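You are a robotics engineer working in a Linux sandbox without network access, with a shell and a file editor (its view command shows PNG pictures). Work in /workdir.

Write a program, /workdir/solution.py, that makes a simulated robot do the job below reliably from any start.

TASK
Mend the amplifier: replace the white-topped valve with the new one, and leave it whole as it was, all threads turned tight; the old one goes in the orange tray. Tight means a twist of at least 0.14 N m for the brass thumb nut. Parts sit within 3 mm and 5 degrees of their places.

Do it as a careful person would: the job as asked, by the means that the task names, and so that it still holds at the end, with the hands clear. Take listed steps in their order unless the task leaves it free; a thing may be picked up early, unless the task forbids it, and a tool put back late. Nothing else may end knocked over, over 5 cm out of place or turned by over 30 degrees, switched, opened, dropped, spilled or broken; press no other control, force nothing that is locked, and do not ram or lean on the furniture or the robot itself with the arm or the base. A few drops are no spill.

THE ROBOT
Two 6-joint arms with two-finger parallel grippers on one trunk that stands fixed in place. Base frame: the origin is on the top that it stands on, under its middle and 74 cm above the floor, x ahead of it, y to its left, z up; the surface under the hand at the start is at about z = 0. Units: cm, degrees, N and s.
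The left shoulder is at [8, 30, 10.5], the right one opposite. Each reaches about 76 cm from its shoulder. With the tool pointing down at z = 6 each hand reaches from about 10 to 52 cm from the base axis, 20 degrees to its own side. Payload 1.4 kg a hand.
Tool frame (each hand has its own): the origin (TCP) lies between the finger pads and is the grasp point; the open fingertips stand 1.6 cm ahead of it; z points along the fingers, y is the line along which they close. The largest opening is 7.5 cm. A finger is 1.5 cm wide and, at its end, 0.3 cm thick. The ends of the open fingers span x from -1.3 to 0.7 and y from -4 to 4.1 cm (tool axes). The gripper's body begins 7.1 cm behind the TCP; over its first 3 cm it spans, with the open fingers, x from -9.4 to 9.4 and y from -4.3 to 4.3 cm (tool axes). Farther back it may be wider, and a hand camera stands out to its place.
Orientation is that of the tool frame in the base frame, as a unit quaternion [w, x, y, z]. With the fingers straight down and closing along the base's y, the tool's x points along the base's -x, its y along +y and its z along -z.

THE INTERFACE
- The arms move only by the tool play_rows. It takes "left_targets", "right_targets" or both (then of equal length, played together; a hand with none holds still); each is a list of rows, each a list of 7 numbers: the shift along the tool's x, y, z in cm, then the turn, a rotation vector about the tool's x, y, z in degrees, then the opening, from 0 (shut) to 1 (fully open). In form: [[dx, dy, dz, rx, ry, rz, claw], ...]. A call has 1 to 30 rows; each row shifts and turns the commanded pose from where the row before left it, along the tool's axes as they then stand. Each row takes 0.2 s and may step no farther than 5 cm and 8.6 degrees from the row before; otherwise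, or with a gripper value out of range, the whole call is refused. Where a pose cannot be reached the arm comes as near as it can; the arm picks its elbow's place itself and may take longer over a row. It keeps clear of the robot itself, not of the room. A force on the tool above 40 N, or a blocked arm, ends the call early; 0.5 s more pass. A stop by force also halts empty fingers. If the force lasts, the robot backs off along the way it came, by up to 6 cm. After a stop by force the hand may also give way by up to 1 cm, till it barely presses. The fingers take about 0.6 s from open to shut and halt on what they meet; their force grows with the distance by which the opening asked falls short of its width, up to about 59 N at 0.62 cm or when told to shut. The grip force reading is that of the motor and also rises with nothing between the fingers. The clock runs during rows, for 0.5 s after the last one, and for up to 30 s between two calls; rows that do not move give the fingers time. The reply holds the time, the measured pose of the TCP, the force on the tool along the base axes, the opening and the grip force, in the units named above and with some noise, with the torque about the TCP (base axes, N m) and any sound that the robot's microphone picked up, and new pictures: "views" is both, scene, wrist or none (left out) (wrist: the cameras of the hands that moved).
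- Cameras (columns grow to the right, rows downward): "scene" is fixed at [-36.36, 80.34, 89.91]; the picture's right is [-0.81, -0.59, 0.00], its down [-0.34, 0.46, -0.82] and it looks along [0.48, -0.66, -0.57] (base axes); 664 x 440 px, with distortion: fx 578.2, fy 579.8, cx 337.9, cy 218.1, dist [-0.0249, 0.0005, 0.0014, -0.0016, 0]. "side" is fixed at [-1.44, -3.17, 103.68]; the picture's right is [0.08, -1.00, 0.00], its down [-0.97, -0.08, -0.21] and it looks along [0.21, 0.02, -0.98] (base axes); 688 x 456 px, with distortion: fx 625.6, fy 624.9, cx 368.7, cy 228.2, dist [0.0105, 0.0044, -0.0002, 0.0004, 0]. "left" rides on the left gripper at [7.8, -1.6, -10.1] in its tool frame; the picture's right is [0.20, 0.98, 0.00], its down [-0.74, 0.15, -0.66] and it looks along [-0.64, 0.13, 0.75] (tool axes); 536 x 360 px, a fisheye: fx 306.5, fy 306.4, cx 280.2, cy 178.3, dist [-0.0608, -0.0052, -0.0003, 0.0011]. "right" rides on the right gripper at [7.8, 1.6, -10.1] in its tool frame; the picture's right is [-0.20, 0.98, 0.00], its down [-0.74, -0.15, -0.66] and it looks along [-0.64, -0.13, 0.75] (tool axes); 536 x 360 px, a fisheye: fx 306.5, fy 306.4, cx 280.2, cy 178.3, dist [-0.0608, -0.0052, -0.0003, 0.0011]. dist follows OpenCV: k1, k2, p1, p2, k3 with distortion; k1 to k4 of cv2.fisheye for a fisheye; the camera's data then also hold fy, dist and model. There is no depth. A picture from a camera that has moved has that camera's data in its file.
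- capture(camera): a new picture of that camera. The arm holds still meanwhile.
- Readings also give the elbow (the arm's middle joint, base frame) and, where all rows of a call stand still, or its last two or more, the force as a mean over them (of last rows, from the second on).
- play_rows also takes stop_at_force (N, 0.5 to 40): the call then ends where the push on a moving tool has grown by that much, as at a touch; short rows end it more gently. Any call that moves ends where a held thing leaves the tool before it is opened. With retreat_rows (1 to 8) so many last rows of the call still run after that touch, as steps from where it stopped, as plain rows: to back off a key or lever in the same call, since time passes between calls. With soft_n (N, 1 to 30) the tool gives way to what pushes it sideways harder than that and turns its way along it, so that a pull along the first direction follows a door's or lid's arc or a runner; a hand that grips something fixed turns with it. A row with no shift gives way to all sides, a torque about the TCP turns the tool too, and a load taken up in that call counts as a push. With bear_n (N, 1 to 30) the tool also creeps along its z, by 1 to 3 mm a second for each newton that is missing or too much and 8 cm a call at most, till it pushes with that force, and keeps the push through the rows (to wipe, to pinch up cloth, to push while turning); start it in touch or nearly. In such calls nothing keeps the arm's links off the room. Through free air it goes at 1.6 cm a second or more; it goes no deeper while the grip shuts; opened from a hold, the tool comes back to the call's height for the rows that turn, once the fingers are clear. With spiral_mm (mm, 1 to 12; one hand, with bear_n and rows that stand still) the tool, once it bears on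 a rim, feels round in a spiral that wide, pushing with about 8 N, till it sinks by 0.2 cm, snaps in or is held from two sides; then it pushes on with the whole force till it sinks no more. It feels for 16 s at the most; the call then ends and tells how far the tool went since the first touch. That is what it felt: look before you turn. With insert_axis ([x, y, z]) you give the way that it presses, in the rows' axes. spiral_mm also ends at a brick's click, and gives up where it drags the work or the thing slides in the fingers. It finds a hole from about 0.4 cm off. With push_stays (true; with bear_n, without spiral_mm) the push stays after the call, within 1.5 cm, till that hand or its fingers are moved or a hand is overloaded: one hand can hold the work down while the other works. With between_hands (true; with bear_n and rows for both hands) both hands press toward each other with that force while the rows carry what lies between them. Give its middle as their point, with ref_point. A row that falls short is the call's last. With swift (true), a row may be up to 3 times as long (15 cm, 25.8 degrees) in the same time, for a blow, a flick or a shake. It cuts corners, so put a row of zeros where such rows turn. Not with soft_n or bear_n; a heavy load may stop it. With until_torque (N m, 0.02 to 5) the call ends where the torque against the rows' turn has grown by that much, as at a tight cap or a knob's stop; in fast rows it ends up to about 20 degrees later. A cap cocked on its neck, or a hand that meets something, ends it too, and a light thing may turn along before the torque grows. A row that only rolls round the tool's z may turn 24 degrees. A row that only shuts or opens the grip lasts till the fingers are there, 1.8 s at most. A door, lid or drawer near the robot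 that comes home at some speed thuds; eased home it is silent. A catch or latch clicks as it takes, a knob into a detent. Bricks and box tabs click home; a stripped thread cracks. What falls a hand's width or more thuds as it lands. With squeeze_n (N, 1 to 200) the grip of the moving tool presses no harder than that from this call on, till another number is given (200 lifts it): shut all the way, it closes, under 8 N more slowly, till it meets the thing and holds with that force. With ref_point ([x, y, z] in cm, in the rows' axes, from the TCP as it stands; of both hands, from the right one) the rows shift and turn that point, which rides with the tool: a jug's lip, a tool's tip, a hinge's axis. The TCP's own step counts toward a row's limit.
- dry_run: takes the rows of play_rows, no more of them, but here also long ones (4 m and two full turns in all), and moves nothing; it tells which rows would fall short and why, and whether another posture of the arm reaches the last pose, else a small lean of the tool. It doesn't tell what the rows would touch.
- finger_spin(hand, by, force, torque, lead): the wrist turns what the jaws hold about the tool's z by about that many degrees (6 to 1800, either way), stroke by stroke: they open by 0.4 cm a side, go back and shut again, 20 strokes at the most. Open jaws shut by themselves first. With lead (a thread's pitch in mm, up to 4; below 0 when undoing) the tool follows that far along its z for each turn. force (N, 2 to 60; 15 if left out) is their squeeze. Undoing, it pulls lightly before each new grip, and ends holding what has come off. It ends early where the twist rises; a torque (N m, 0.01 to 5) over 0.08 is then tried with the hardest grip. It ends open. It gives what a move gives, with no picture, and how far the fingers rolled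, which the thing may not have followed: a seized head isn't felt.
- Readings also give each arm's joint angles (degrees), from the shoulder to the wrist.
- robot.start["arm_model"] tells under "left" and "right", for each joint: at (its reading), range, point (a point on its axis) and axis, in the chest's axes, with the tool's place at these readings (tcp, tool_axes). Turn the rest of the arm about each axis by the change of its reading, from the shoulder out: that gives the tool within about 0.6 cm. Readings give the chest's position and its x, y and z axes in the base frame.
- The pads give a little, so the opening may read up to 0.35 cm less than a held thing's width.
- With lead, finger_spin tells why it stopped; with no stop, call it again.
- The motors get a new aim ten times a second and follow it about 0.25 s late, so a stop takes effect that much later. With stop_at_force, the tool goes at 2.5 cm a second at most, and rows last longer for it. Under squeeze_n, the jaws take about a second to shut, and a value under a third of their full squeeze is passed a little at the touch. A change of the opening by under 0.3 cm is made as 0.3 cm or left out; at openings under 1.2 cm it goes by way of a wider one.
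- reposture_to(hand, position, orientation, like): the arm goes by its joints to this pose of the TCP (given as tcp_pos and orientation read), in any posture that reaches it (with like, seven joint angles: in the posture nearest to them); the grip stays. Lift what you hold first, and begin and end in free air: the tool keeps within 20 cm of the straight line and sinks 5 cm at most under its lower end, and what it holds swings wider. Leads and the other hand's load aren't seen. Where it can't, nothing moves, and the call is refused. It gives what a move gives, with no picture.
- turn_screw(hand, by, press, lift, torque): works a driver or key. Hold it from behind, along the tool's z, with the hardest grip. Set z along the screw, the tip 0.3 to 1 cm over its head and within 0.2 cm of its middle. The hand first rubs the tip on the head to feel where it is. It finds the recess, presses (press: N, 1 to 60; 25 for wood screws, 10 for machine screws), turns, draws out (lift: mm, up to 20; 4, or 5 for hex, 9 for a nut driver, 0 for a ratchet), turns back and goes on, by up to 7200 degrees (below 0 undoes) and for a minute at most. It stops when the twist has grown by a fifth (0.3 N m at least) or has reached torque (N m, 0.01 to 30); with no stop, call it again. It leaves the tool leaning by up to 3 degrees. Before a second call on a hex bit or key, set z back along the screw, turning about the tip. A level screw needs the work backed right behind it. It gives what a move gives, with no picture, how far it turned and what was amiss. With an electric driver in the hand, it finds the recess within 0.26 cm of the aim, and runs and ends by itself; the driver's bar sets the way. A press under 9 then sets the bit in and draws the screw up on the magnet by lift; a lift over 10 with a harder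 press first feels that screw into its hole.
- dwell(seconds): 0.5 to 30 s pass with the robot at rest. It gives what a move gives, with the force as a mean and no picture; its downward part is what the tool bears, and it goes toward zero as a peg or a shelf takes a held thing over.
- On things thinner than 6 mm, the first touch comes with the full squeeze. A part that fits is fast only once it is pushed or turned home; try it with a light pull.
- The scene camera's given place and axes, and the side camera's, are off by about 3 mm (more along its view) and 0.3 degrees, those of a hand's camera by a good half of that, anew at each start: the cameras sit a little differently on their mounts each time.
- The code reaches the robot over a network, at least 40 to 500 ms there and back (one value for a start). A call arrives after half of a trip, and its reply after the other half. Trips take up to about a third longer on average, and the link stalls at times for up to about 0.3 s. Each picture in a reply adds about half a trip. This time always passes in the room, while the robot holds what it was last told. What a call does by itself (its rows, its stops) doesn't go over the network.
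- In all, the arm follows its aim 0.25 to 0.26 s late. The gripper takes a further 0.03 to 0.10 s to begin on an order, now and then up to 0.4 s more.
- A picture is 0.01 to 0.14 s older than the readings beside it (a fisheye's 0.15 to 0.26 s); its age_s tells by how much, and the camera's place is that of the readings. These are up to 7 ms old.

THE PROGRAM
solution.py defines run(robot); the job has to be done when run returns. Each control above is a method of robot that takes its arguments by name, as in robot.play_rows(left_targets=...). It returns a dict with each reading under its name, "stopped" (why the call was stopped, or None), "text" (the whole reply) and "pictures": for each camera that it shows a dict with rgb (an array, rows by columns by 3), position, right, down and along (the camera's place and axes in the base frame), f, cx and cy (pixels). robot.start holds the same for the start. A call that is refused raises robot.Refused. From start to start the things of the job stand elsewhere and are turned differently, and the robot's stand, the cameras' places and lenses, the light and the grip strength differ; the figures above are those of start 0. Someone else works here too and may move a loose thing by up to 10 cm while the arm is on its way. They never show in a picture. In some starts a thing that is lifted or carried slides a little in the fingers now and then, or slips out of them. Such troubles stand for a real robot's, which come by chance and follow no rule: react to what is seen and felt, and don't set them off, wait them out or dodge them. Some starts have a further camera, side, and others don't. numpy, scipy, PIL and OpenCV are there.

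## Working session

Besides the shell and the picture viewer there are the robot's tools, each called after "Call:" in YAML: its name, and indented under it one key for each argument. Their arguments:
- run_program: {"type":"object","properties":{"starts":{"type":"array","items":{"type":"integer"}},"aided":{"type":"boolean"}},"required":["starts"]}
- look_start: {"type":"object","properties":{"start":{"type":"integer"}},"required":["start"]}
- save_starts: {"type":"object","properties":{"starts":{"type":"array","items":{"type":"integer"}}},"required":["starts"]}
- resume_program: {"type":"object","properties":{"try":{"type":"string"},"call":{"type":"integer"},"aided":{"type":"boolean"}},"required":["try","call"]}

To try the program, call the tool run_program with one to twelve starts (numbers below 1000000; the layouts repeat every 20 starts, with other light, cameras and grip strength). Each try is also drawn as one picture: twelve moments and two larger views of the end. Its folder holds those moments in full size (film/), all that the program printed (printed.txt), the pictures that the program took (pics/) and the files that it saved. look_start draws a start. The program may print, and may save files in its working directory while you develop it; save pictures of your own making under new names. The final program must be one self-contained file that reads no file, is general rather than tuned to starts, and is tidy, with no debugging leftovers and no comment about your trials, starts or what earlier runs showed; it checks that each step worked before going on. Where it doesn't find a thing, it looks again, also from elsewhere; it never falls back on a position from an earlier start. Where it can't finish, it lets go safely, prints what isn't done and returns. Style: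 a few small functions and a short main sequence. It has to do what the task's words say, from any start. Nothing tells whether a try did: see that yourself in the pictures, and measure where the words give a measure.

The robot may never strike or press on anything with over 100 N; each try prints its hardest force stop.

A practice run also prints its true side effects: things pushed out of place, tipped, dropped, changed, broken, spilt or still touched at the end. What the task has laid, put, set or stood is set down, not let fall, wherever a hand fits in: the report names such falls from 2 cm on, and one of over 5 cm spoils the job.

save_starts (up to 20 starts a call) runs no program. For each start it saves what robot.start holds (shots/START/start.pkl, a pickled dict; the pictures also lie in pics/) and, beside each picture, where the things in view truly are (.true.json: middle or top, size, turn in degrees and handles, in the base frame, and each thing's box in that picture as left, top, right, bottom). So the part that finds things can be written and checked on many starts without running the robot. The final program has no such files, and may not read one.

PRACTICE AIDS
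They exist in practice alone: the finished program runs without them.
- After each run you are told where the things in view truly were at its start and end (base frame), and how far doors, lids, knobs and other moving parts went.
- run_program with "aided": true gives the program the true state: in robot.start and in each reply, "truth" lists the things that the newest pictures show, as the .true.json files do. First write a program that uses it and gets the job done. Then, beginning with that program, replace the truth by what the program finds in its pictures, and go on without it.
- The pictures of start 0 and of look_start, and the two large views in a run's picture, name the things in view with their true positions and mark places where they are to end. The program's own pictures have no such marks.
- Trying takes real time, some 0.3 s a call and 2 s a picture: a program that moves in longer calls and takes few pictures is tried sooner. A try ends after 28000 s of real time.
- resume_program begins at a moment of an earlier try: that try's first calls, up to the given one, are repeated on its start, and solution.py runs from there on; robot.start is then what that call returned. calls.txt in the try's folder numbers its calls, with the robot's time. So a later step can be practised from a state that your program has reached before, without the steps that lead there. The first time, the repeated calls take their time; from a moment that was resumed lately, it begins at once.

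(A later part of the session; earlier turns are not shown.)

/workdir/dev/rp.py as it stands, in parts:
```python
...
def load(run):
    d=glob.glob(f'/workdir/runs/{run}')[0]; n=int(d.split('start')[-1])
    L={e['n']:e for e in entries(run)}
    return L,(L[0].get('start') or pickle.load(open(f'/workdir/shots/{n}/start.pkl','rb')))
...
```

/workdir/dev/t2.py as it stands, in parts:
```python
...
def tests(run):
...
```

```bash
cd /workdir/dev; grep -v " look " ../runs/020_start10/log.txt | grep "^  #" | cut -c1-220; cat > t3.py <<'E'
from t2 import *
for s in (10,15,17,18,19,23,24,26,29,32):
    run='020_start%d'%s; L,st=load(run); T=tests(run)
    for side in('left','right'):
        ends=[]
        for n,e in L.items():
            if n and e['args'].get('squeeze_n')==16 and side+'_targets' in e['args']:
                m=n+1
                while 'squeeze_n' not in L[m+1]['args']: m+=1
                ends.append((n,L[m]['reply'][side+'_moment'][2]))
        Ts=[t for t in T if t['s']==side]
        if not Ts: continue
        free=[v for n,v in ends if n<Ts[0]['n']]
        stuck=[t for t in Ts if abs((t['after']-t['before']+180)%360-180)<15]
        ft=[np.mean([x['M'][2] for x in t['steps'][2:5]]) for t in Ts if abs((t['after']-t['before']+180)%360-180)>70]
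        seated=[v for n,v in ends if stuck and n>stuck[0]['n']]
        print(s,side[0],'free strokes %.2f+-%.2f'%(np.median(free),np.std(free)),'seated %.2f+-%.2f'%(np.median(seated),np.std(seated)) if seated else '','free tests',np.array(ft[:5]),'first tight',[' '.join('%d'%(100*x['M'][2]) for x in t['steps'][1:]) for t in (stuck or Ts[-1:])[:2]])
E
python3 t3.py 2>&1 | grep -v Warn
```

```text
  #291 play_rows 624.8 ['heard: pop']
  #366 play_rows 780.8 ['heard: snap', 'stops so far: 1, the hardest at 40 N', 'stopped in row 3 (right hand): the force on the tool passed its limit at 40 N (the readings are from after the stop); the commanded pose is 
  #368 reposture_to 782.6 ['stops so far: 1, the hardest at 40 N']
  #369 play_rows 783.9 ['stops so far: 1, the hardest at 40 N']
  #370 play_rows 785.2 ['stops so far: 1, the hardest at 40 N']
  #372 play_rows 787.2 ['stops so far: 1, the hardest at 40 N']
  #373 play_rows 789.2 ['stops so far: 1, the hardest at 40 N']
  #377 play_rows 792.5 ['stops so far: 1, the hardest at 40 N']
  #378 play_rows 799.3 ['stops so far: 1, the hardest at 40 N']
  #380 play_rows 800.8 ['stops so far: 1, the hardest at 40 N']
  #381 play_rows 801.7 ['stops so far: 1, the hardest at 40 N']
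  #382 play_rows 803.6 ['stops so far: 1, the hardest at 40 N']
  #383 play_rows 804.5 ['stops so far: 1, the hardest at 40 N']
  #385 play_rows 806.1 ['stops so far: 1, the hardest at 40 N']
  #386 play_rows 807.0 ['stops so far: 1, the hardest at 40 N']
  #387 play_rows 807.9 ['stops so far: 1, the hardest at 40 N']
  #388 play_rows 808.8 ['stops so far: 1, the hardest at 40 N']
  #389 play_rows 809.8 ['stops so far: 1, the hardest at 40 N']
  #390 play_rows 811.7 ['stops so far: 1, the hardest at 40 N']
  #391 play_rows 814.2 ['stops so far: 1, the hardest at 40 N']
  #393 play_rows 822.0 ['stops so far: 1, the hardest at 40 N']
  #394 play_rows 824.8 ['stops so far: 1, the hardest at 40 N']
  #396 play_rows 826.6 ['stops so far: 1, the hardest at 40 N']
  #397 play_rows 827.5 ['stops so far: 1, the hardest at 40 N']
  #398 play_rows 828.4 ['stops so far: 1, the hardest at 40 N']
  #399 play_rows 829.3 ['stops so far: 1, the hardest at 40 N']
  #400 play_rows 830.2 ['stops so far: 1, the hardest at 40 N']
  #402 play_rows 833.1 ['stops so far: 1, the hardest at 40 N']
  #404 play_rows 834.9 ['stops so far: 1, the hardest at 40 N']
  #406 play_rows 836.6 ['stops so far: 1, the hardest at 40 N']
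  #407 play_rows 838.5 ['stops so far: 1, the hardest at 40 N']
  #411 play_rows 844.6 ['stops so far: 1, the hardest at 40 N']
  #412 play_rows 848.7 ['stops so far: 1, the hardest at 40 N']
  #414 play_rows 850.7 ['stops so far: 1, the hardest at 40 N']
  #415 play_rows 851.6 ['stops so far: 1, the hardest at 40 N']
  #416 play_rows 852.9 ['stops so far: 1, the hardest at 40 N']
  #418 play_rows 854.8 ['stops so far: 1, the hardest at 40 N']
  #419 play_rows 856.5 ['stops so far: 1, the hardest at 40 N']
  #420 play_rows 858.2 ['stops so far: 1, the hardest at 40 N']
  #422 play_rows 865.2 ['stops so far: 1, the hardest at 40 N']
  #424 play_rows 867.4 ['stops so far: 1, the hardest at 40 N']
  #425 play_rows 868.4 ['stops so far: 1, the hardest at 40 N']
  #427 play_rows 870.1 ['stops so far: 1, the hardest at 40 N']
  #428 play_rows 871.0 ['stops so far: 1, the hardest at 40 N']
  #429 play_rows 871.9 ['stops so far: 1, the hardest at 40 N']
  #430 play_rows 872.8 ['stops so far: 1, the hardest at 40 N']
  #431 play_rows 873.7 ['stops so far: 1, the hardest at 40 N']
  #433 play_rows 877.1 ['stops so far: 1, the hardest at 40 N']
  #436 play_rows 880.0 ['stops so far: 1, the hardest at 40 N']
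  #437 play_rows 881.5 ['stops so far: 1, the hardest at 40 N']
  #439 play_rows 885.2 ['stops so far: 1, the hardest at 40 N']
  #441 play_rows 886.7 ['stops so far: 1, the hardest at 40 N']
  #442 play_rows 888.0 ['stops so far: 1, the hardest at 40 N']
  #444 play_rows 889.4 ['stops so far: 1, the hardest at 40 N']
  #445 play_rows 890.4 ['stops so far: 1, the hardest at 40 N']
  #446 play_rows 892.9 ['stops so far: 1, the hardest at 40 N']
  #448 play_rows 894.8 ['stops so far: 1, the hardest at 40 N']
  #449 play_rows 895.7 ['stops so far: 1, the hardest at 40 N']
  #450 play_rows 897.8 ['stops so far: 1, the hardest at 40 N']
  #451 play_rows 903.6 ['stops so far: 1, the hardest at 40 N']
  #452 play_rows 904.7 ['stops so far: 1, the hardest at 40 N']
  #453 play_rows 908.0 ['stops so far: 1, the hardest at 40 N']
  #455 play_rows 910.1 ['stops so far: 1, the hardest at 40 N']
  #456 play_rows 912.0 ['stops so far: 1, the hardest at 40 N']
  #457 play_rows 917.7 ['stops so far: 1, the hardest at 40 N']
  #458 play_rows 918.8 ['stops so far: 1, the hardest at 40 N']
  #459 play_rows 922.1 ['stops so far: 1, the hardest at 40 N']
  #461 play_rows 924.2 ['stops so far: 1, the hardest at 40 N']
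  #462 play_rows 926.1 ['stops so far: 1, the hardest at 40 N']
  #463 play_rows 931.6 ['stops so far: 1, the hardest at 40 N']
  #464 play_rows 932.7 ['stops so far: 1, the hardest at 40 N']
  #465 play_rows 936.0 ['stops so far: 1, the hardest at 40 N']
  #467 play_rows 938.1 ['stops so far: 1, the hardest at 40 N']
  #468 play_rows 939.0 ['stops so far: 1, the hardest at 40 N']
  #469 play_rows 940.9 ['stops so far: 1, the hardest at 40 N']
  #470 play_rows 946.4 ['stops so far: 1, the hardest at 40 N']
  #471 play_rows 947.5 ['stops so far: 1, the hardest at 40 N']
  #472 play_rows 951.0 ['stops so far: 1, the hardest at 40 N']
  #474 play_rows 952.9 ['stops so far: 1, the hardest at 40 N']
  #475 play_rows 955.0 ['stops so far: 1, the hardest at 40 N']
  #476 play_rows 960.5 ['stops so far: 1, the hardest at 40 N']
  #477 play_rows 961.7 ['stops so far: 1, the hardest at 40 N']
  #478 play_rows 965.0 ['stops so far: 1, the hardest at 40 N']
  #480 play_rows 967.0 ['stops so far: 1, the hardest at 40 N']
  #481 play_rows 969.0 ['stops so far: 1, the hardest at 40 N']
  #482 play_rows 974.7 ['stops so far: 1, the hardest at 40 N']
  #483 play_rows 975.8 ['stops so far: 1, the hardest at 40 N']
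  #484 play_rows 979.3 ['stops so far: 1, the hardest at 40 N']
  #486 play_rows 981.3 ['stops so far: 1, the hardest at 40 N']
  #487 play_rows 983.2 ['stops so far: 1, the hardest at 40 N']
  #488 play_rows 989.1 ['stops so far: 1, the hardest at 40 N']
  #489 play_rows 990.5 ['stops so far: 1, the hardest at 40 N']
  #490 play_rows 994.0 ['stops so far: 1, the hardest at 40 N']
  #492 play_rows 995.9 ['stops so far: 1, the hardest at 40 N']
  #493 play_rows 997.8 ['stops so far: 1, the hardest at 40 N']
  #494 play_rows 1003.8 ['stops so far: 1, the hardest at 40 N']
  #495 play_rows 1004.9 ['stops so far: 1, the hardest at 40 N']
  #496 play_rows 1008.4 ['stops so far: 1, the hardest at 40 N']
  #498 play_rows 1010.4 ['stops so far: 1, the hardest at 40 N']
  #499 play_rows 1012.3 ['stops so far: 1, the hardest at 40 N']
  #500 play_rows 1018.2 ['stops so far: 1, the hardest at 40 N']
  #501 play_rows 1019.3 ['stops so far: 1, the hardest at 40 N']
  #502 play_rows 1022.8 ['stops so far: 1, the hardest at 40 N']
  #504 play_rows 1024.8 ['stops so far: 1, the hardest at 40 N']
  #505 play_rows 1026.7 ['stops so far: 1, the hardest at 40 N']
  #506 play_rows 1032.8 ['stops so far: 1, the hardest at 40 N']
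  #507 play_rows 1034.0 ['stops so far: 1, the hardest at 40 N']
  #508 play_rows 1037.7 ['stops so far: 1, the hardest at 40 N']
  #510 play_rows 1039.5 ['stops so far: 1, the hardest at 40 N']
  #511 play_rows 1041.5 ['stops so far: 1, the hardest at 40 N']
  #512 play_rows 1047.8 ['stops so far: 1, the hardest at 40 N']
  #513 play_rows 1048.9 ['stops so far: 1, the hardest at 40 N']
  #514 play_rows 1052.6 ['stops so far: 1, the hardest at 40 N']
  #516 play_rows 1054.5 ['stops so far: 1, the hardest at 40 N']
  #517 play_rows 1055.9 ['stops so far: 1, the hardest at 40 N']
  #518 play_rows 1056.8 ['stops so far: 1, the hardest at 40 N']
  #519 play_rows 1057.7 ['stops so far: 1, the hardest at 40 N']
  #520 play_rows 1058.6 ['stops so far: 1, the hardest at 40 N']
  #521 play_rows 1059.5 ['stops so far: 1, the hardest at 40 N']
  #522 play_rows 1060.4 ['stops so far: 1, the hardest at 40 N']
  #523 play_rows 1066.7 ['stops so far: 1, the hardest at 40 N']
  #524 play_rows 1067.9 ['stops so far: 1, the hardest at 40 N']
  #525 play_rows 1071.6 ['stops so far: 1, the hardest at 40 N']
  #527 play_rows 1073.4 ['stops so far: 1, the hardest at 40 N']
  #528 play_rows 1074.9 ['stops so far: 1, the hardest at 40 N']
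  #529 play_rows 1075.8 ['stops so far: 1, the hardest at 40 N']
  #530 play_rows 1076.7 ['stops so far: 1, the hardest at 40 N']
  #531 play_rows 1077.6 ['stops so far: 1, the hardest at 40 N']
  #532 play_rows 1078.5 ['stops so far: 1, the hardest at 40 N']
  #533 play_rows 1079.7 ['stops so far: 1, the hardest at 40 N']
  #534 play_rows 1080.6 ['stops so far: 1, the hardest at 40 N']
  #535 play_rows 1081.5 ['stops so far: 1, the hardest at 40 N']
  #536 play_rows 1082.4 ['stops so far: 1, the hardest at 40 N']
  #537 play_rows 1088.9 ['stops so far: 1, the hardest at 40 N']
  #538 play_rows 1090.0 ['stops so far: 1, the hardest at 40 N']
  #539 play_rows 1093.7 ['stops so far: 1, the hardest at 40 N']
  #541 play_rows 1095.7 ['stops so far: 1, the hardest at 40 N']
  #542 play_rows 1097.0 ['stops so far: 1, the hardest at 40 N']
  #543 play_rows 1097.9 ['stops so far: 1, the hardest at 40 N']
  #544 play_rows 1098.8 ['stops so far: 1, the hardest at 40 N']
  #545 play_rows 1099.7 ['stops so far: 1, the hardest at 40 N']
  #546 play_rows 1100.6 ['stops so far: 1, the hardest at 40 N']
  #547 play_rows 1102.0 ['stops so far: 1, the hardest at 40 N']
  #548 play_rows 1108.6 ['stops so far: 1, the hardest at 40 N']
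  #549 play_rows 1109.7 ['stops so far: 1, the hardest at 40 N']
  #550 play_rows 1113.6 ['stops so far: 1, the hardest at 40 N']
  #552 play_rows 1115.5 ['stops so far: 1, the hardest at 40 N']
  #553 play_rows 1117.0 ['stops so far: 1, the hardest at 40 N']
  #554 play_rows 1117.9 ['stops so far: 1, the hardest at 40 N']
  #555 play_rows 1118.8 ['stops so far: 1, the hardest at 40 N']
  #556 play_rows 1119.8 ['stops so far: 1, the hardest at 40 N']
  #557 play_rows 1120.8 ['stops so far: 1, the hardest at 40 N']
  #558 play_rows 1121.7 ['stops so far: 1, the hardest at 40 N']
  #559 play_rows 1122.6 ['stops so far: 1, the hardest at 40 N']
  #560 play_rows 1123.5 ['stops so far: 1, the hardest at 40 N']
  #561 play_rows 1124.4 ['stops so far: 1, the hardest at 40 N']
  #562 play_rows 1125.8 ['stops so far: 1, the hardest at 40 N']
  #563 play_rows 1132.5 ['stops so far: 1, the hardest at 40 N']
  #564 play_rows 1133.5 ['stops so far: 1, the hardest at 40 N']
  #565 play_rows 1134.7 ['stops so far: 1, the hardest at 40 N']
  #566 play_rows 1138.4 ['stops so far: 1, the hardest at 40 N']
  #568 play_rows 1140.3 ['stops so far: 1, the hardest at 40 N']
  #569 play_rows 1141.2 ['stops so far: 1, the hardest at 40 N']
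  #570 play_rows 1142.1 ['stops so far: 1, the hardest at 40 N']
  #571 play_rows 1143.6 ['stops so far: 1, the hardest at 40 N']
  #572 play_rows 1144.5 ['stops so far: 1, the hardest at 40 N']
  #573 play_rows 1145.5 ['stops so far: 1, the hardest at 40 N']
  #574 play_rows 1146.4 ['stops so far: 1, the hardest at 40 N']
  #575 play_rows 1147.3 ['stops so far: 1, the hardest at 40 N']
  #576 play_rows 1148.2 ['stops so far: 1, the hardest at 40 N']
  #577 play_rows 1154.8 ['stops so far: 1, the hardest at 40 N']
  #578 play_rows 1156.0 ['stops so far: 1, the hardest at 40 N']
  #579 play_rows 1159.7 ['stops so far: 1, the hardest at 40 N']
  #581 play_rows 1161.6 ['stops so far: 1, the hardest at 40 N']
  #582 play_rows 1162.9 ['stops so far: 1, the hardest at 40 N']
  #583 play_rows 1163.9 ['stops so far: 1, the hardest at 40 N']
  #584 play_rows 1164.8 ['stops so far: 1, the hardest at 40 N']
  #585 play_rows 1165.7 ['stops so far: 1, the hardest at 40 N']
  #586 play_rows 1166.6 ['stops so far: 1, the hardest at 40 N']
  #587 play_rows 1168.0 ['stops so far: 1, the hardest at 40 N']
  #588 play_rows 1174.5 ['stops so far: 1, the hardest at 40 N']
  #589 play_rows 1175.7 ['stops so far: 1, the hardest at 40 N']
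  #590 play_rows 1179.4 ['stops so far: 1, the hardest at 40 N']
  #592 play_rows 1181.3 ['stops so far: 1, the hardest at 40 N']
  #593 play_rows 1182.8 ['stops so far: 1, the hardest at 40 N']
  #594 play_rows 1183.7 ['stops so far: 1, the hardest at 40 N']
  #595 play_rows 1184.6 ['stops so far: 1, the hardest at 40 N']
  #596 play_rows 1185.7 ['stops so far: 1, the hardest at 40 N']
  #597 play_rows 1186.7 ['stops so far: 1, the hardest at 40 N']
  #598 play_rows 1187.6 ['stops so far: 1, the hardest at 40 N']
  #599 play_rows 1194.1 ['stops so far: 1, the hardest at 40 N']
  #600 play_rows 1195.2 ['stops so far: 1, the hardest at 40 N']
  #601 play_rows 1198.9 ['stops so far: 1, the hardest at 40 N']
  #603 play_rows 1200.8 ['stops so far: 1, the hardest at 40 N']
  #604 play_rows 1202.3 ['stops so far: 1, the hardest at 40 N']
  #605 play_rows 1203.2 ['stops so far: 1, the hardest at 40 N']
  #606 play_rows 1204.2 ['stops so far: 1, the hardest at 40 N']
  #607 play_rows 1205.0 ['stops so far: 1, the hardest at 40 N']
  #608 play_rows 1206.0 ['stops so far: 1, the hardest at 40 N']
  #609 play_rows 1206.9 ['stops so far: 1, the hardest at 40 N']
  #610 play_rows 1213.5 ['stops so far: 1, the hardest at 40 N']
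  #611 play_rows 1214.6 ['stops so far: 1, the hardest at 40 N']
  #612 play_rows 1218.4 ['stops so far: 1, the hardest at 40 N']
  #614 play_rows 1220.3 ['stops so far: 1, the hardest at 40 N']
  #615 play_rows 1221.2 ['stops so far: 1, the hardest at 40 N']
  #616 play_rows 1222.8 ['stops so far: 1, the hardest at 40 N']
  #617 play_rows 1223.7 ['stops so far: 1, the hardest at 40 N']
  #618 play_rows 1224.6 ['stops so far: 1, the hardest at 40 N']
  #619 play_rows 1225.5 ['stops so far: 1, the hardest at 40 N']
  #620 play_rows 1226.4 ['stops so far: 1, the hardest at 40 N']
  #621 play_rows 1227.8 ['stops so far: 1, the hardest at 40 N']
  #622 play_rows 1234.3 ['stops so far: 1, the hardest at 40 N']
  #623 play_rows 1235.7 ['stops so far: 1, the hardest at 40 N']
  #624 play_rows 1239.5 ['stops so far: 1, the hardest at 40 N']
  #626 play_rows 1241.4 ['stops so far: 1, the hardest at 40 N']
  #627 play_rows 1242.9 ['stops so far: 1, the hardest at 40 N']
  #628 play_rows 1243.8 ['stops so far: 1, the hardest at 40 N']
  #629 play_rows 1244.7 ['stops so far: 1, the hardest at 40 N']
  #630 play_rows 1245.6 ['stops so far: 1, the hardest at 40 N']
  #631 play_rows 1246.5 ['stops so far: 1, the hardest at 40 N']
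  #632 play_rows 1247.9 ['stops so far: 1, the hardest at 40 N']
  #633 play_rows 1254.5 ['stops so far: 1, the hardest at 40 N']
  #634 play_rows 1255.4 ['stops so far: 1, the hardest at 40 N']
  #635 play_rows 1259.1 ['stops so far: 1, the hardest at 40 N']
  #637 play_rows 1261.0 ['stops so far: 1, the hardest at 40 N']
  #638 play_rows 1262.5 ['stops so far: 1, the hardest at 40 N']
  #639 play_rows 1263.4 ['stops so far: 1, the hardest at 40 N']
  #640 play_rows 1264.3 ['stops so far: 1, the hardest at 40 N']
  #641 play_rows 1265.2 ['stops so far: 1, the hardest at 40 N']
  #642 play_rows 1266.2 ['stops so far: 1, the hardest at 40 N']
  #643 play_rows 1267.6 ['stops so far: 1, the hardest at 40 N']
< truncated lines 232-669 >
...s 2107.2 ['stops so far: 1, the hardest at 40 N']
  #1140 play_rows 2109.1 ['stops so far: 1, the hardest at 40 N']
  #1141 play_rows 2114.0 ['stops so far: 1, the hardest at 40 N']
  #1142 play_rows 2115.1 ['stops so far: 1, the hardest at 40 N']
  #1143 play_rows 2118.0 ['stops so far: 1, the hardest at 40 N']
  #1145 play_rows 2120.1 ['stops so far: 1, the hardest at 40 N']
  #1146 play_rows 2122.0 ['stops so far: 1, the hardest at 40 N']
  #1147 play_rows 2127.0 ['stops so far: 1, the hardest at 40 N']
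  #1148 play_rows 2128.1 ['stops so far: 1, the hardest at 40 N']
  #1149 play_rows 2131.0 ['stops so far: 1, the hardest at 40 N']
  #1151 play_rows 2132.7 ['stops so far: 1, the hardest at 40 N']
  #1152 play_rows 2133.6 ['stops so far: 1, the hardest at 40 N']
  #1153 play_rows 2135.5 ['stops so far: 1, the hardest at 40 N']
  #1154 play_rows 2140.6 ['stops so far: 1, the hardest at 40 N']
  #1155 play_rows 2141.7 ['stops so far: 1, the hardest at 40 N']
  #1156 play_rows 2144.8 ['stops so far: 1, the hardest at 40 N']
  #1158 play_rows 2146.9 ['stops so far: 1, the hardest at 40 N']
  #1159 play_rows 2148.8 ['stops so far: 1, the hardest at 40 N']
  #1160 play_rows 2154.2 ['stops so far: 1, the hardest at 40 N']
  #1161 play_rows 2155.3 ['stops so far: 1, the hardest at 40 N']
  #1162 play_rows 2158.4 ['stops so far: 1, the hardest at 40 N']
  #1164 play_rows 2160.4 ['stops so far: 1, the hardest at 40 N']
  #1165 play_rows 2162.3 ['stops so far: 1, the hardest at 40 N']
  #1166 play_rows 2167.7 ['stops so far: 1, the hardest at 40 N']
  #1167 play_rows 2168.8 ['stops so far: 1, the hardest at 40 N']
  #1168 play_rows 2172.2 ['stops so far: 1, the hardest at 40 N']
  #1170 play_rows 2174.2 ['stops so far: 1, the hardest at 40 N']
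  #1171 play_rows 2176.1 ['stops so far: 1, the hardest at 40 N']
  #1172 play_rows 2181.8 ['stops so far: 1, the hardest at 40 N']
  #1173 play_rows 2182.9 ['stops so far: 1, the hardest at 40 N']
  #1174 play_rows 2186.5 ['stops so far: 1, the hardest at 40 N']
  #1176 play_rows 2188.1 ['stops so far: 1, the hardest at 40 N']
  #1177 play_rows 2189.0 ['stops so far: 1, the hardest at 40 N']
  #1178 play_rows 2190.9 ['stops so far: 1, the hardest at 40 N']
  #1179 play_rows 2197.0 ['stops so far: 1, the hardest at 40 N']
  #1180 play_rows 2198.1 ['stops so far: 1, the hardest at 40 N']
  #1181 play_rows 2201.8 ['stops so far: 1, the hardest at 40 N']
  #1183 play_rows 2203.8 ['stops so far: 1, the hardest at 40 N']
  #1184 play_rows 2205.7 ['stops so far: 1, the hardest at 40 N']
  #1185 play_rows 2212.2 ['stops so far: 1, the hardest at 40 N']
  #1186 play_rows 2213.8 ['stops so far: 1, the hardest at 40 N']
  #1187 play_rows 2217.5 ['stops so far: 1, the hardest at 40 N']
  #1189 play_rows 2219.2 ['stops so far: 1, the hardest at 40 N']
  #1190 play_rows 2220.7 ['stops so far: 1, the hardest at 40 N']
  #1191 play_rows 2221.6 ['stops so far: 1, the hardest at 40 N']
  #1192 play_rows 2222.5 ['stops so far: 1, the hardest at 40 N']
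  #1193 play_rows 2223.4 ['stops so far: 1, the hardest at 40 N']
  #1194 play_rows 2224.3 ['stops so far: 1, the hardest at 40 N']
  #1195 play_rows 2225.7 ['stops so far: 1, the hardest at 40 N']
  #1196 play_rows 2232.1 ['stops so far: 1, the hardest at 40 N']
  #1197 play_rows 2233.6 ['stops so far: 1, the hardest at 40 N']
  #1198 play_rows 2237.5 ['stops so far: 1, the hardest at 40 N']
  #1200 play_rows 2239.1 ['stops so far: 1, the hardest at 40 N']
  #1201 play_rows 2240.4 ['stops so far: 1, the hardest at 40 N']
  #1202 play_rows 2241.4 ['stops so far: 1, the hardest at 40 N']
  #1203 play_rows 2242.3 ['stops so far: 1, the hardest at 40 N']
  #1204 play_rows 2243.2 ['stops so far: 1, the hardest at 40 N']
  #1205 play_rows 2244.1 ['stops so far: 1, the hardest at 40 N']
  #1206 play_rows 2245.5 ['stops so far: 1, the hardest at 40 N']
  #1207 play_rows 2252.2 ['stops so far: 1, the hardest at 40 N']
  #1208 play_rows 2253.1 ['stops so far: 1, the hardest at 40 N']
  #1209 play_rows 2254.3 ['stops so far: 1, the hardest at 40 N']
  #1210 play_rows 2258.2 ['stops so far: 1, the hardest at 40 N']
  #1212 play_rows 2259.8 ['stops so far: 1, the hardest at 40 N']
  #1213 play_rows 2261.1 ['stops so far: 1, the hardest at 40 N']
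  #1214 play_rows 2262.0 ['stops so far: 1, the hardest at 40 N']
  #1215 play_rows 2262.9 ['stops so far: 1, the hardest at 40 N']
  #1216 play_rows 2263.8 ['stops so far: 1, the hardest at 40 N']
  #1217 play_rows 2264.7 ['stops so far: 1, the hardest at 40 N']
  #1218 play_rows 2265.6 ['stops so far: 1, the hardest at 40 N']
  #1219 play_rows 2266.5 ['stops so far: 1, the hardest at 40 N']
  #1220 play_rows 2267.4 ['stops so far: 1, the hardest at 40 N']
  #1221 play_rows 2268.3 ['stops so far: 1, the hardest at 40 N']
  #1222 play_rows 2269.2 ['stops so far: 1, the hardest at 40 N']
  #1223 play_rows 2270.1 ['stops so far: 1, the hardest at 40 N']
  #1224 play_rows 2271.0 ['stops so far: 1, the hardest at 40 N']
  #1225 play_rows 2271.9 ['stops so far: 1, the hardest at 40 N']
  #1226 play_rows 2272.9 ['stops so far: 1, the hardest at 40 N']
  #1227 play_rows 2273.8 ['stops so far: 1, the hardest at 40 N']
  #1228 play_rows 2274.7 ['stops so far: 1, the hardest at 40 N']
  #1229 play_rows 2275.6 ['stops so far: 1, the hardest at 40 N']
  #1230 play_rows 2282.3 ['stops so far: 1, the hardest at 40 N']
  #1231 play_rows 2284.2 ['stops so far: 1, the hardest at 40 N']
  #1232 play_rows 2285.3 ['stops so far: 1, the hardest at 40 N']
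  #1233 play_rows 2289.2 ['stops so far: 1, the hardest at 40 N']
  #1235 play_rows 2290.8 ['stops so far: 1, the hardest at 40 N']
  #1236 play_rows 2292.3 ['stops so far: 1, the hardest at 40 N']
  #1237 play_rows 2293.3 ['stops so far: 1, the hardest at 40 N']
  #1238 play_rows 2294.2 ['stops so far: 1, the hardest at 40 N']
  #1239 play_rows 2295.2 ['stops so far: 1, the hardest at 40 N']
  #1240 play_rows 2296.1 ['stops so far: 1, the hardest at 40 N']
  #1241 play_rows 2297.0 ['stops so far: 1, the hardest at 40 N']
  #1242 play_rows 2297.9 ['stops so far: 1, the hardest at 40 N']
  #1243 play_rows 2298.8 ['stops so far: 1, the hardest at 40 N']
  #1244 play_rows 2299.7 ['stops so far: 1, the hardest at 40 N']
  #1245 play_rows 2300.6 ['stops so far: 1, the hardest at 40 N']
  #1246 play_rows 2301.5 ['stops so far: 1, the hardest at 40 N']
  #1247 play_rows 2302.4 ['stops so far: 1, the hardest at 40 N']
  #1248 play_rows 2303.3 ['stops so far: 1, the hardest at 40 N']
  #1249 play_rows 2304.2 ['stops so far: 1, the hardest at 40 N']
  #1250 play_rows 2305.1 ['stops so far: 1, the hardest at 40 N']
  #1251 play_rows 2306.0 ['stops so far: 1, the hardest at 40 N']
  #1252 play_rows 2306.9 ['stops so far: 1, the hardest at 40 N']
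  #1253 play_rows 2308.3 ['stops so far: 1, the hardest at 40 N']
  #1254 play_rows 2315.1 ['stops so far: 1, the hardest at 40 N']
  #1255 play_rows 2317.0 ['stops so far: 1, the hardest at 40 N']
  #1256 play_rows 2318.1 ['stops so far: 1, the hardest at 40 N']
  #1257 play_rows 2322.0 ['stops so far: 1, the hardest at 40 N']
  #1259 play_rows 2324.1 ['stops so far: 1, the hardest at 40 N']
  #1260 play_rows 2325.0 ['stops so far: 1, the hardest at 40 N']
  #1261 play_rows 2326.3 ['stops so far: 1, the hardest at 40 N']
  #1262 play_rows 2327.2 ['stops so far: 1, the hardest at 40 N']
  #1263 play_rows 2328.1 ['stops so far: 1, the hardest at 40 N']
  #1264 play_rows 2329.1 ['stops so far: 1, the hardest at 40 N']
  #1265 play_rows 2330.0 ['stops so far: 1, the hardest at 40 N']
  #1266 play_rows 2330.9 ['stops so far: 1, the hardest at 40 N']
  #1267 play_rows 2331.8 ['stops so far: 1, the hardest at 40 N']
  #1268 play_rows 2333.2 ['stops so far: 1, the hardest at 40 N']
  #1269 play_rows 2339.9 ['stops so far: 1, the hardest at 40 N']
  #1270 play_rows 2341.0 ['stops so far: 1, the hardest at 40 N']
  #1271 play_rows 2342.2 ['stops so far: 1, the hardest at 40 N']
  #1272 play_rows 2346.1 ['stops so far: 1, the hardest at 40 N']
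  #1274 play_rows 2348.2 ['stops so far: 1, the hardest at 40 N']
  #1275 play_rows 2349.7 ['stops so far: 1, the hardest at 40 N']
  #1276 play_rows 2350.6 ['stops so far: 1, the hardest at 40 N']
  #1277 play_rows 2351.6 ['stops so far: 1, the hardest at 40 N']
  #1278 play_rows 2352.5 ['stops so far: 1, the hardest at 40 N']
  #1279 play_rows 2353.4 ['stops so far: 1, the hardest at 40 N']
  #1280 play_rows 2354.3 ['stops so far: 1, the hardest at 40 N']
  #1281 play_rows 2355.3 ['stops so far: 1, the hardest at 40 N']
  #1282 play_rows 2356.2 ['stops so far: 1, the hardest at 40 N']
  #1283 play_rows 2357.1 ['stops so far: 1, the hardest at 40 N']
  #1284 play_rows 2358.0 ['stops so far: 1, the hardest at 40 N']
  #1285 play_rows 2358.9 ['stops so far: 1, the hardest at 40 N']
  #1286 play_rows 2359.8 ['stops so far: 1, the hardest at 40 N']
  #1287 play_rows 2360.9 ['stops so far: 1, the hardest at 40 N']
  #1288 play_rows 2361.9 ['stops so far: 1, the hardest at 40 N']
  #1289 play_rows 2362.8 ['stops so far: 1, the hardest at 40 N']
  #1290 play_rows 2363.7 ['stops so far: 1, the hardest at 40 N']
  #1291 play_rows 2364.6 ['stops so far: 1, the hardest at 40 N']
  #1292 play_rows 2365.5 ['stops so far: 1, the hardest at 40 N']
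  #1293 play_rows 2372.2 ['stops so far: 1, the hardest at 40 N']
  #1294 play_rows 2374.1 ['stops so far: 1, the hardest at 40 N']
  #1295 play_rows 2375.2 ['stops so far: 1, the hardest at 40 N']
  #1296 play_rows 2379.2 ['stops so far: 1, the hardest at 40 N']
  #1298 play_rows 2380.8 ['stops so far: 1, the hardest at 40 N']
  #1299 play_rows 2382.3 ['stops so far: 1, the hardest at 40 N']
  #1300 play_rows 2383.2 ['stops so far: 1, the hardest at 40 N']
  #1301 play_rows 2384.1 ['stops so far: 1, the hardest at 40 N']
  #1302 play_rows 2385.0 ['stops so far: 1, the hardest at 40 N']
  #1303 play_rows 2385.9 ['stops so far: 1, the hardest at 40 N']
  #1304 play_rows 2387.0 ['stops so far: 1, the hardest at 40 N']
  #1305 play_rows 2387.9 ['stops so far: 1, the hardest at 40 N']
  #1306 play_rows 2388.9 ['stops so far: 1, the hardest at 40 N']
  #1307 play_rows 2389.8 ['stops so far: 1, the hardest at 40 N']
  #1308 play_rows 2396.5 ['stops so far: 1, the hardest at 40 N']
  #1309 play_rows 2397.7 ['stops so far: 1, the hardest at 40 N']
  #1310 play_rows 2398.8 ['stops so far: 1, the hardest at 40 N']
  #1311 play_rows 2402.7 ['stops so far: 1, the hardest at 40 N']
  #1313 play_rows 2404.8 ['stops so far: 1, the hardest at 40 N']
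  #1314 play_rows 2406.1 ['stops so far: 1, the hardest at 40 N']
  #1315 play_rows 2407.1 ['stops so far: 1, the hardest at 40 N']
  #1316 play_rows 2408.0 ['stops so far: 1, the hardest at 40 N']
  #1317 play_rows 2408.9 ['stops so far: 1, the hardest at 40 N']
  #1318 play_rows 2409.8 ['stops so far: 1, the hardest at 40 N']
  #1319 play_rows 2410.7 ['stops so far: 1, the hardest at 40 N']
  #1320 play_rows 2411.6 ['stops so far: 1, the hardest at 40 N']
  #1321 play_rows 2412.5 ['stops so far: 1, the hardest at 40 N']
  #1322 play_rows 2413.4 ['stops so far: 1, the hardest at 40 N']
  #1323 play_rows 2414.3 ['stops so far: 1, the hardest at 40 N']
  #1324 play_rows 2415.3 ['stops so far: 1, the hardest at 40 N']
  #1325 play_rows 2416.2 ['stops so far: 1, the hardest at 40 N']
  #1326 play_rows 2417.1 ['stops so far: 1, the hardest at 40 N']
  #1327 play_rows 2418.1 ['stops so far: 1, the hardest at 40 N']
  #1328 play_rows 2419.0 ['stops so far: 1, the hardest at 40 N']
  #1329 play_rows 2419.9 ['stops so far: 1, the hardest at 40 N']
  #1330 play_rows 2420.8 ['stops so far: 1, the hardest at 40 N']
  #1331 play_rows 2422.2 ['stops so far: 1, the hardest at 40 N']
  #1332 play_rows 2428.9 ['stops so far: 1, the hardest at 40 N']
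  #1333 play_rows 2430.8 ['stops so far: 1, the hardest at 40 N']
  #1334 play_rows 2432.0 ['stops so far: 1, the hardest at 40 N']
  #1335 play_rows 2436.0 ['stops so far: 1, the hardest at 40 N']
  #1337 play_rows 2438.1 ['stops so far: 1, the hardest at 40 N']
  #1338 play_rows 2439.6 ['stops so far: 1, the hardest at 40 N']
  #1339 play_rows 2440.5 ['stops so far: 1, the hardest at 40 N']
  #1340 play_rows 2441.4 ['stops so far: 1, the hardest at 40 N']
  #1341 play_rows 2442.3 ['stops so far: 1, the hardest at 40 N']
  #1342 play_rows 2443.4 ['stops so far: 1, the hardest at 40 N']
  #1343 play_rows 2445.4 ['stops so far: 1, the hardest at 40 N']
  #1345 play_rows 2447.0 ['stops so far: 1, the hardest at 40 N']
  #1346 play_rows 2448.6 ['stops so far: 1, the hardest at 40 N']
  #1347 play_rows 2449.5 ['stops so far: 1, the hardest at 40 N']
  #1348 play_rows 2451.2 ['stops so far: 1, the hardest at 40 N']
  #1351 play_rows 2453.7 ['stops so far: 1, the hardest at 40 N']
  #1352 play_rows 2457.6 ['stops so far: 1, the hardest at 40 N']
10 l free strokes 0.12+-0.02 seated 0.20+-0.05 free tests [] first tight ['28 27 31 37 12 26 9', '30 35 42 32']
10 r free strokes 0.12+-0.01 seated 0.24+-0.03 free tests [0.09 0.12] first tight ['9 22 18 25 30 33 32 43 35 26 30 22 17 19 19', '34 26 27 19 17 26 27 34 45 34 30 28 21 19 17 20']
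15 l free strokes 0.11+-0.03  free tests [0.08 0.11 0.11] first tight ['26 27 26 17 16 22 31 24 34 23']
15 r free strokes 0.11+-0.02 seated 0.14+-0.04 free tests [0.08 0.08] first tight ['28 28 30 31 26 22 22 19 20 20 24 34 38 43 27 31', '27 29 35 34 29 27 29 22 17']
17 l free strokes 0.10+-0.02  free tests [0.05 0.1  0.07] first tight ['6 15 19 35 21']
17 r free strokes 0.11+-0.03  free tests [] first tight ['2 9']
18 l free strokes 0.11+-0.02  free tests [0.12 0.09] first tight ['22 25']
18 r free strokes 0.09+-0.04 seated 0.13+-0.05 free tests [0.09 0.08] first tight ['33 38 26 31 23 24 15', '32 36 36 28 25 23 21']
19 r free strokes 0.11+-0.01 seated 0.15+-0.05 free tests [0.12 0.11 0.08 0.08 0.08] first tight ['33 33 33 34 25 19 24 31 28 39 38', '17 18 24 34']
23 l free strokes 0.09+-0.03  free tests [] first tight ['14 5 8']
23 r free strokes 0.12+-0.04  free tests [0.1  0.12 0.08 0.12] first tight ['12 15 31 22 26 41 38 38 41']
24 l free strokes 0.08+-0.04  free tests [0.06 0.08 0.06 0.08] first tight ['4 9 16 13 15 21 26 28 27 28']
24 r free strokes 0.10+-0.03 seated 0.18+-0.04 free tests [0.11 0.11 0.09] first tight ['9 14 15 21', '28 38 31 29']
26 l free strokes 0.11+-0.03  free tests [0.07 0.09] first tight ['12 29 17 22']
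26 r free strokes 0.12+-0.01  free tests [0.12 0.1 ] first tight ['19 23 24 28 38 39']
29 l free strokes 0.09+-0.03 seated 0.19+-0.05 free tests [0.09 0.11 0.08 0.07 0.11] first tight ['15 23 28 41 34 34 49 39 37 37 20 22 24 22 25', '22 26 23 16']
29 r free strokes 0.12+-0.02  free tests [0.07 0.1  0.1  0.12] first tight ['23 18 30 28 30 31 30']
32 l free strokes 0.10+-0.03  free tests [0.1  0.1  0.1  0.11 0.08] first tight ['12 24']
32 r free strokes 0.11+-0.03  free tests [0.1  0.07] first tight ['14 17 23 25 20 19 20 15 22 22 32 32 35']
```

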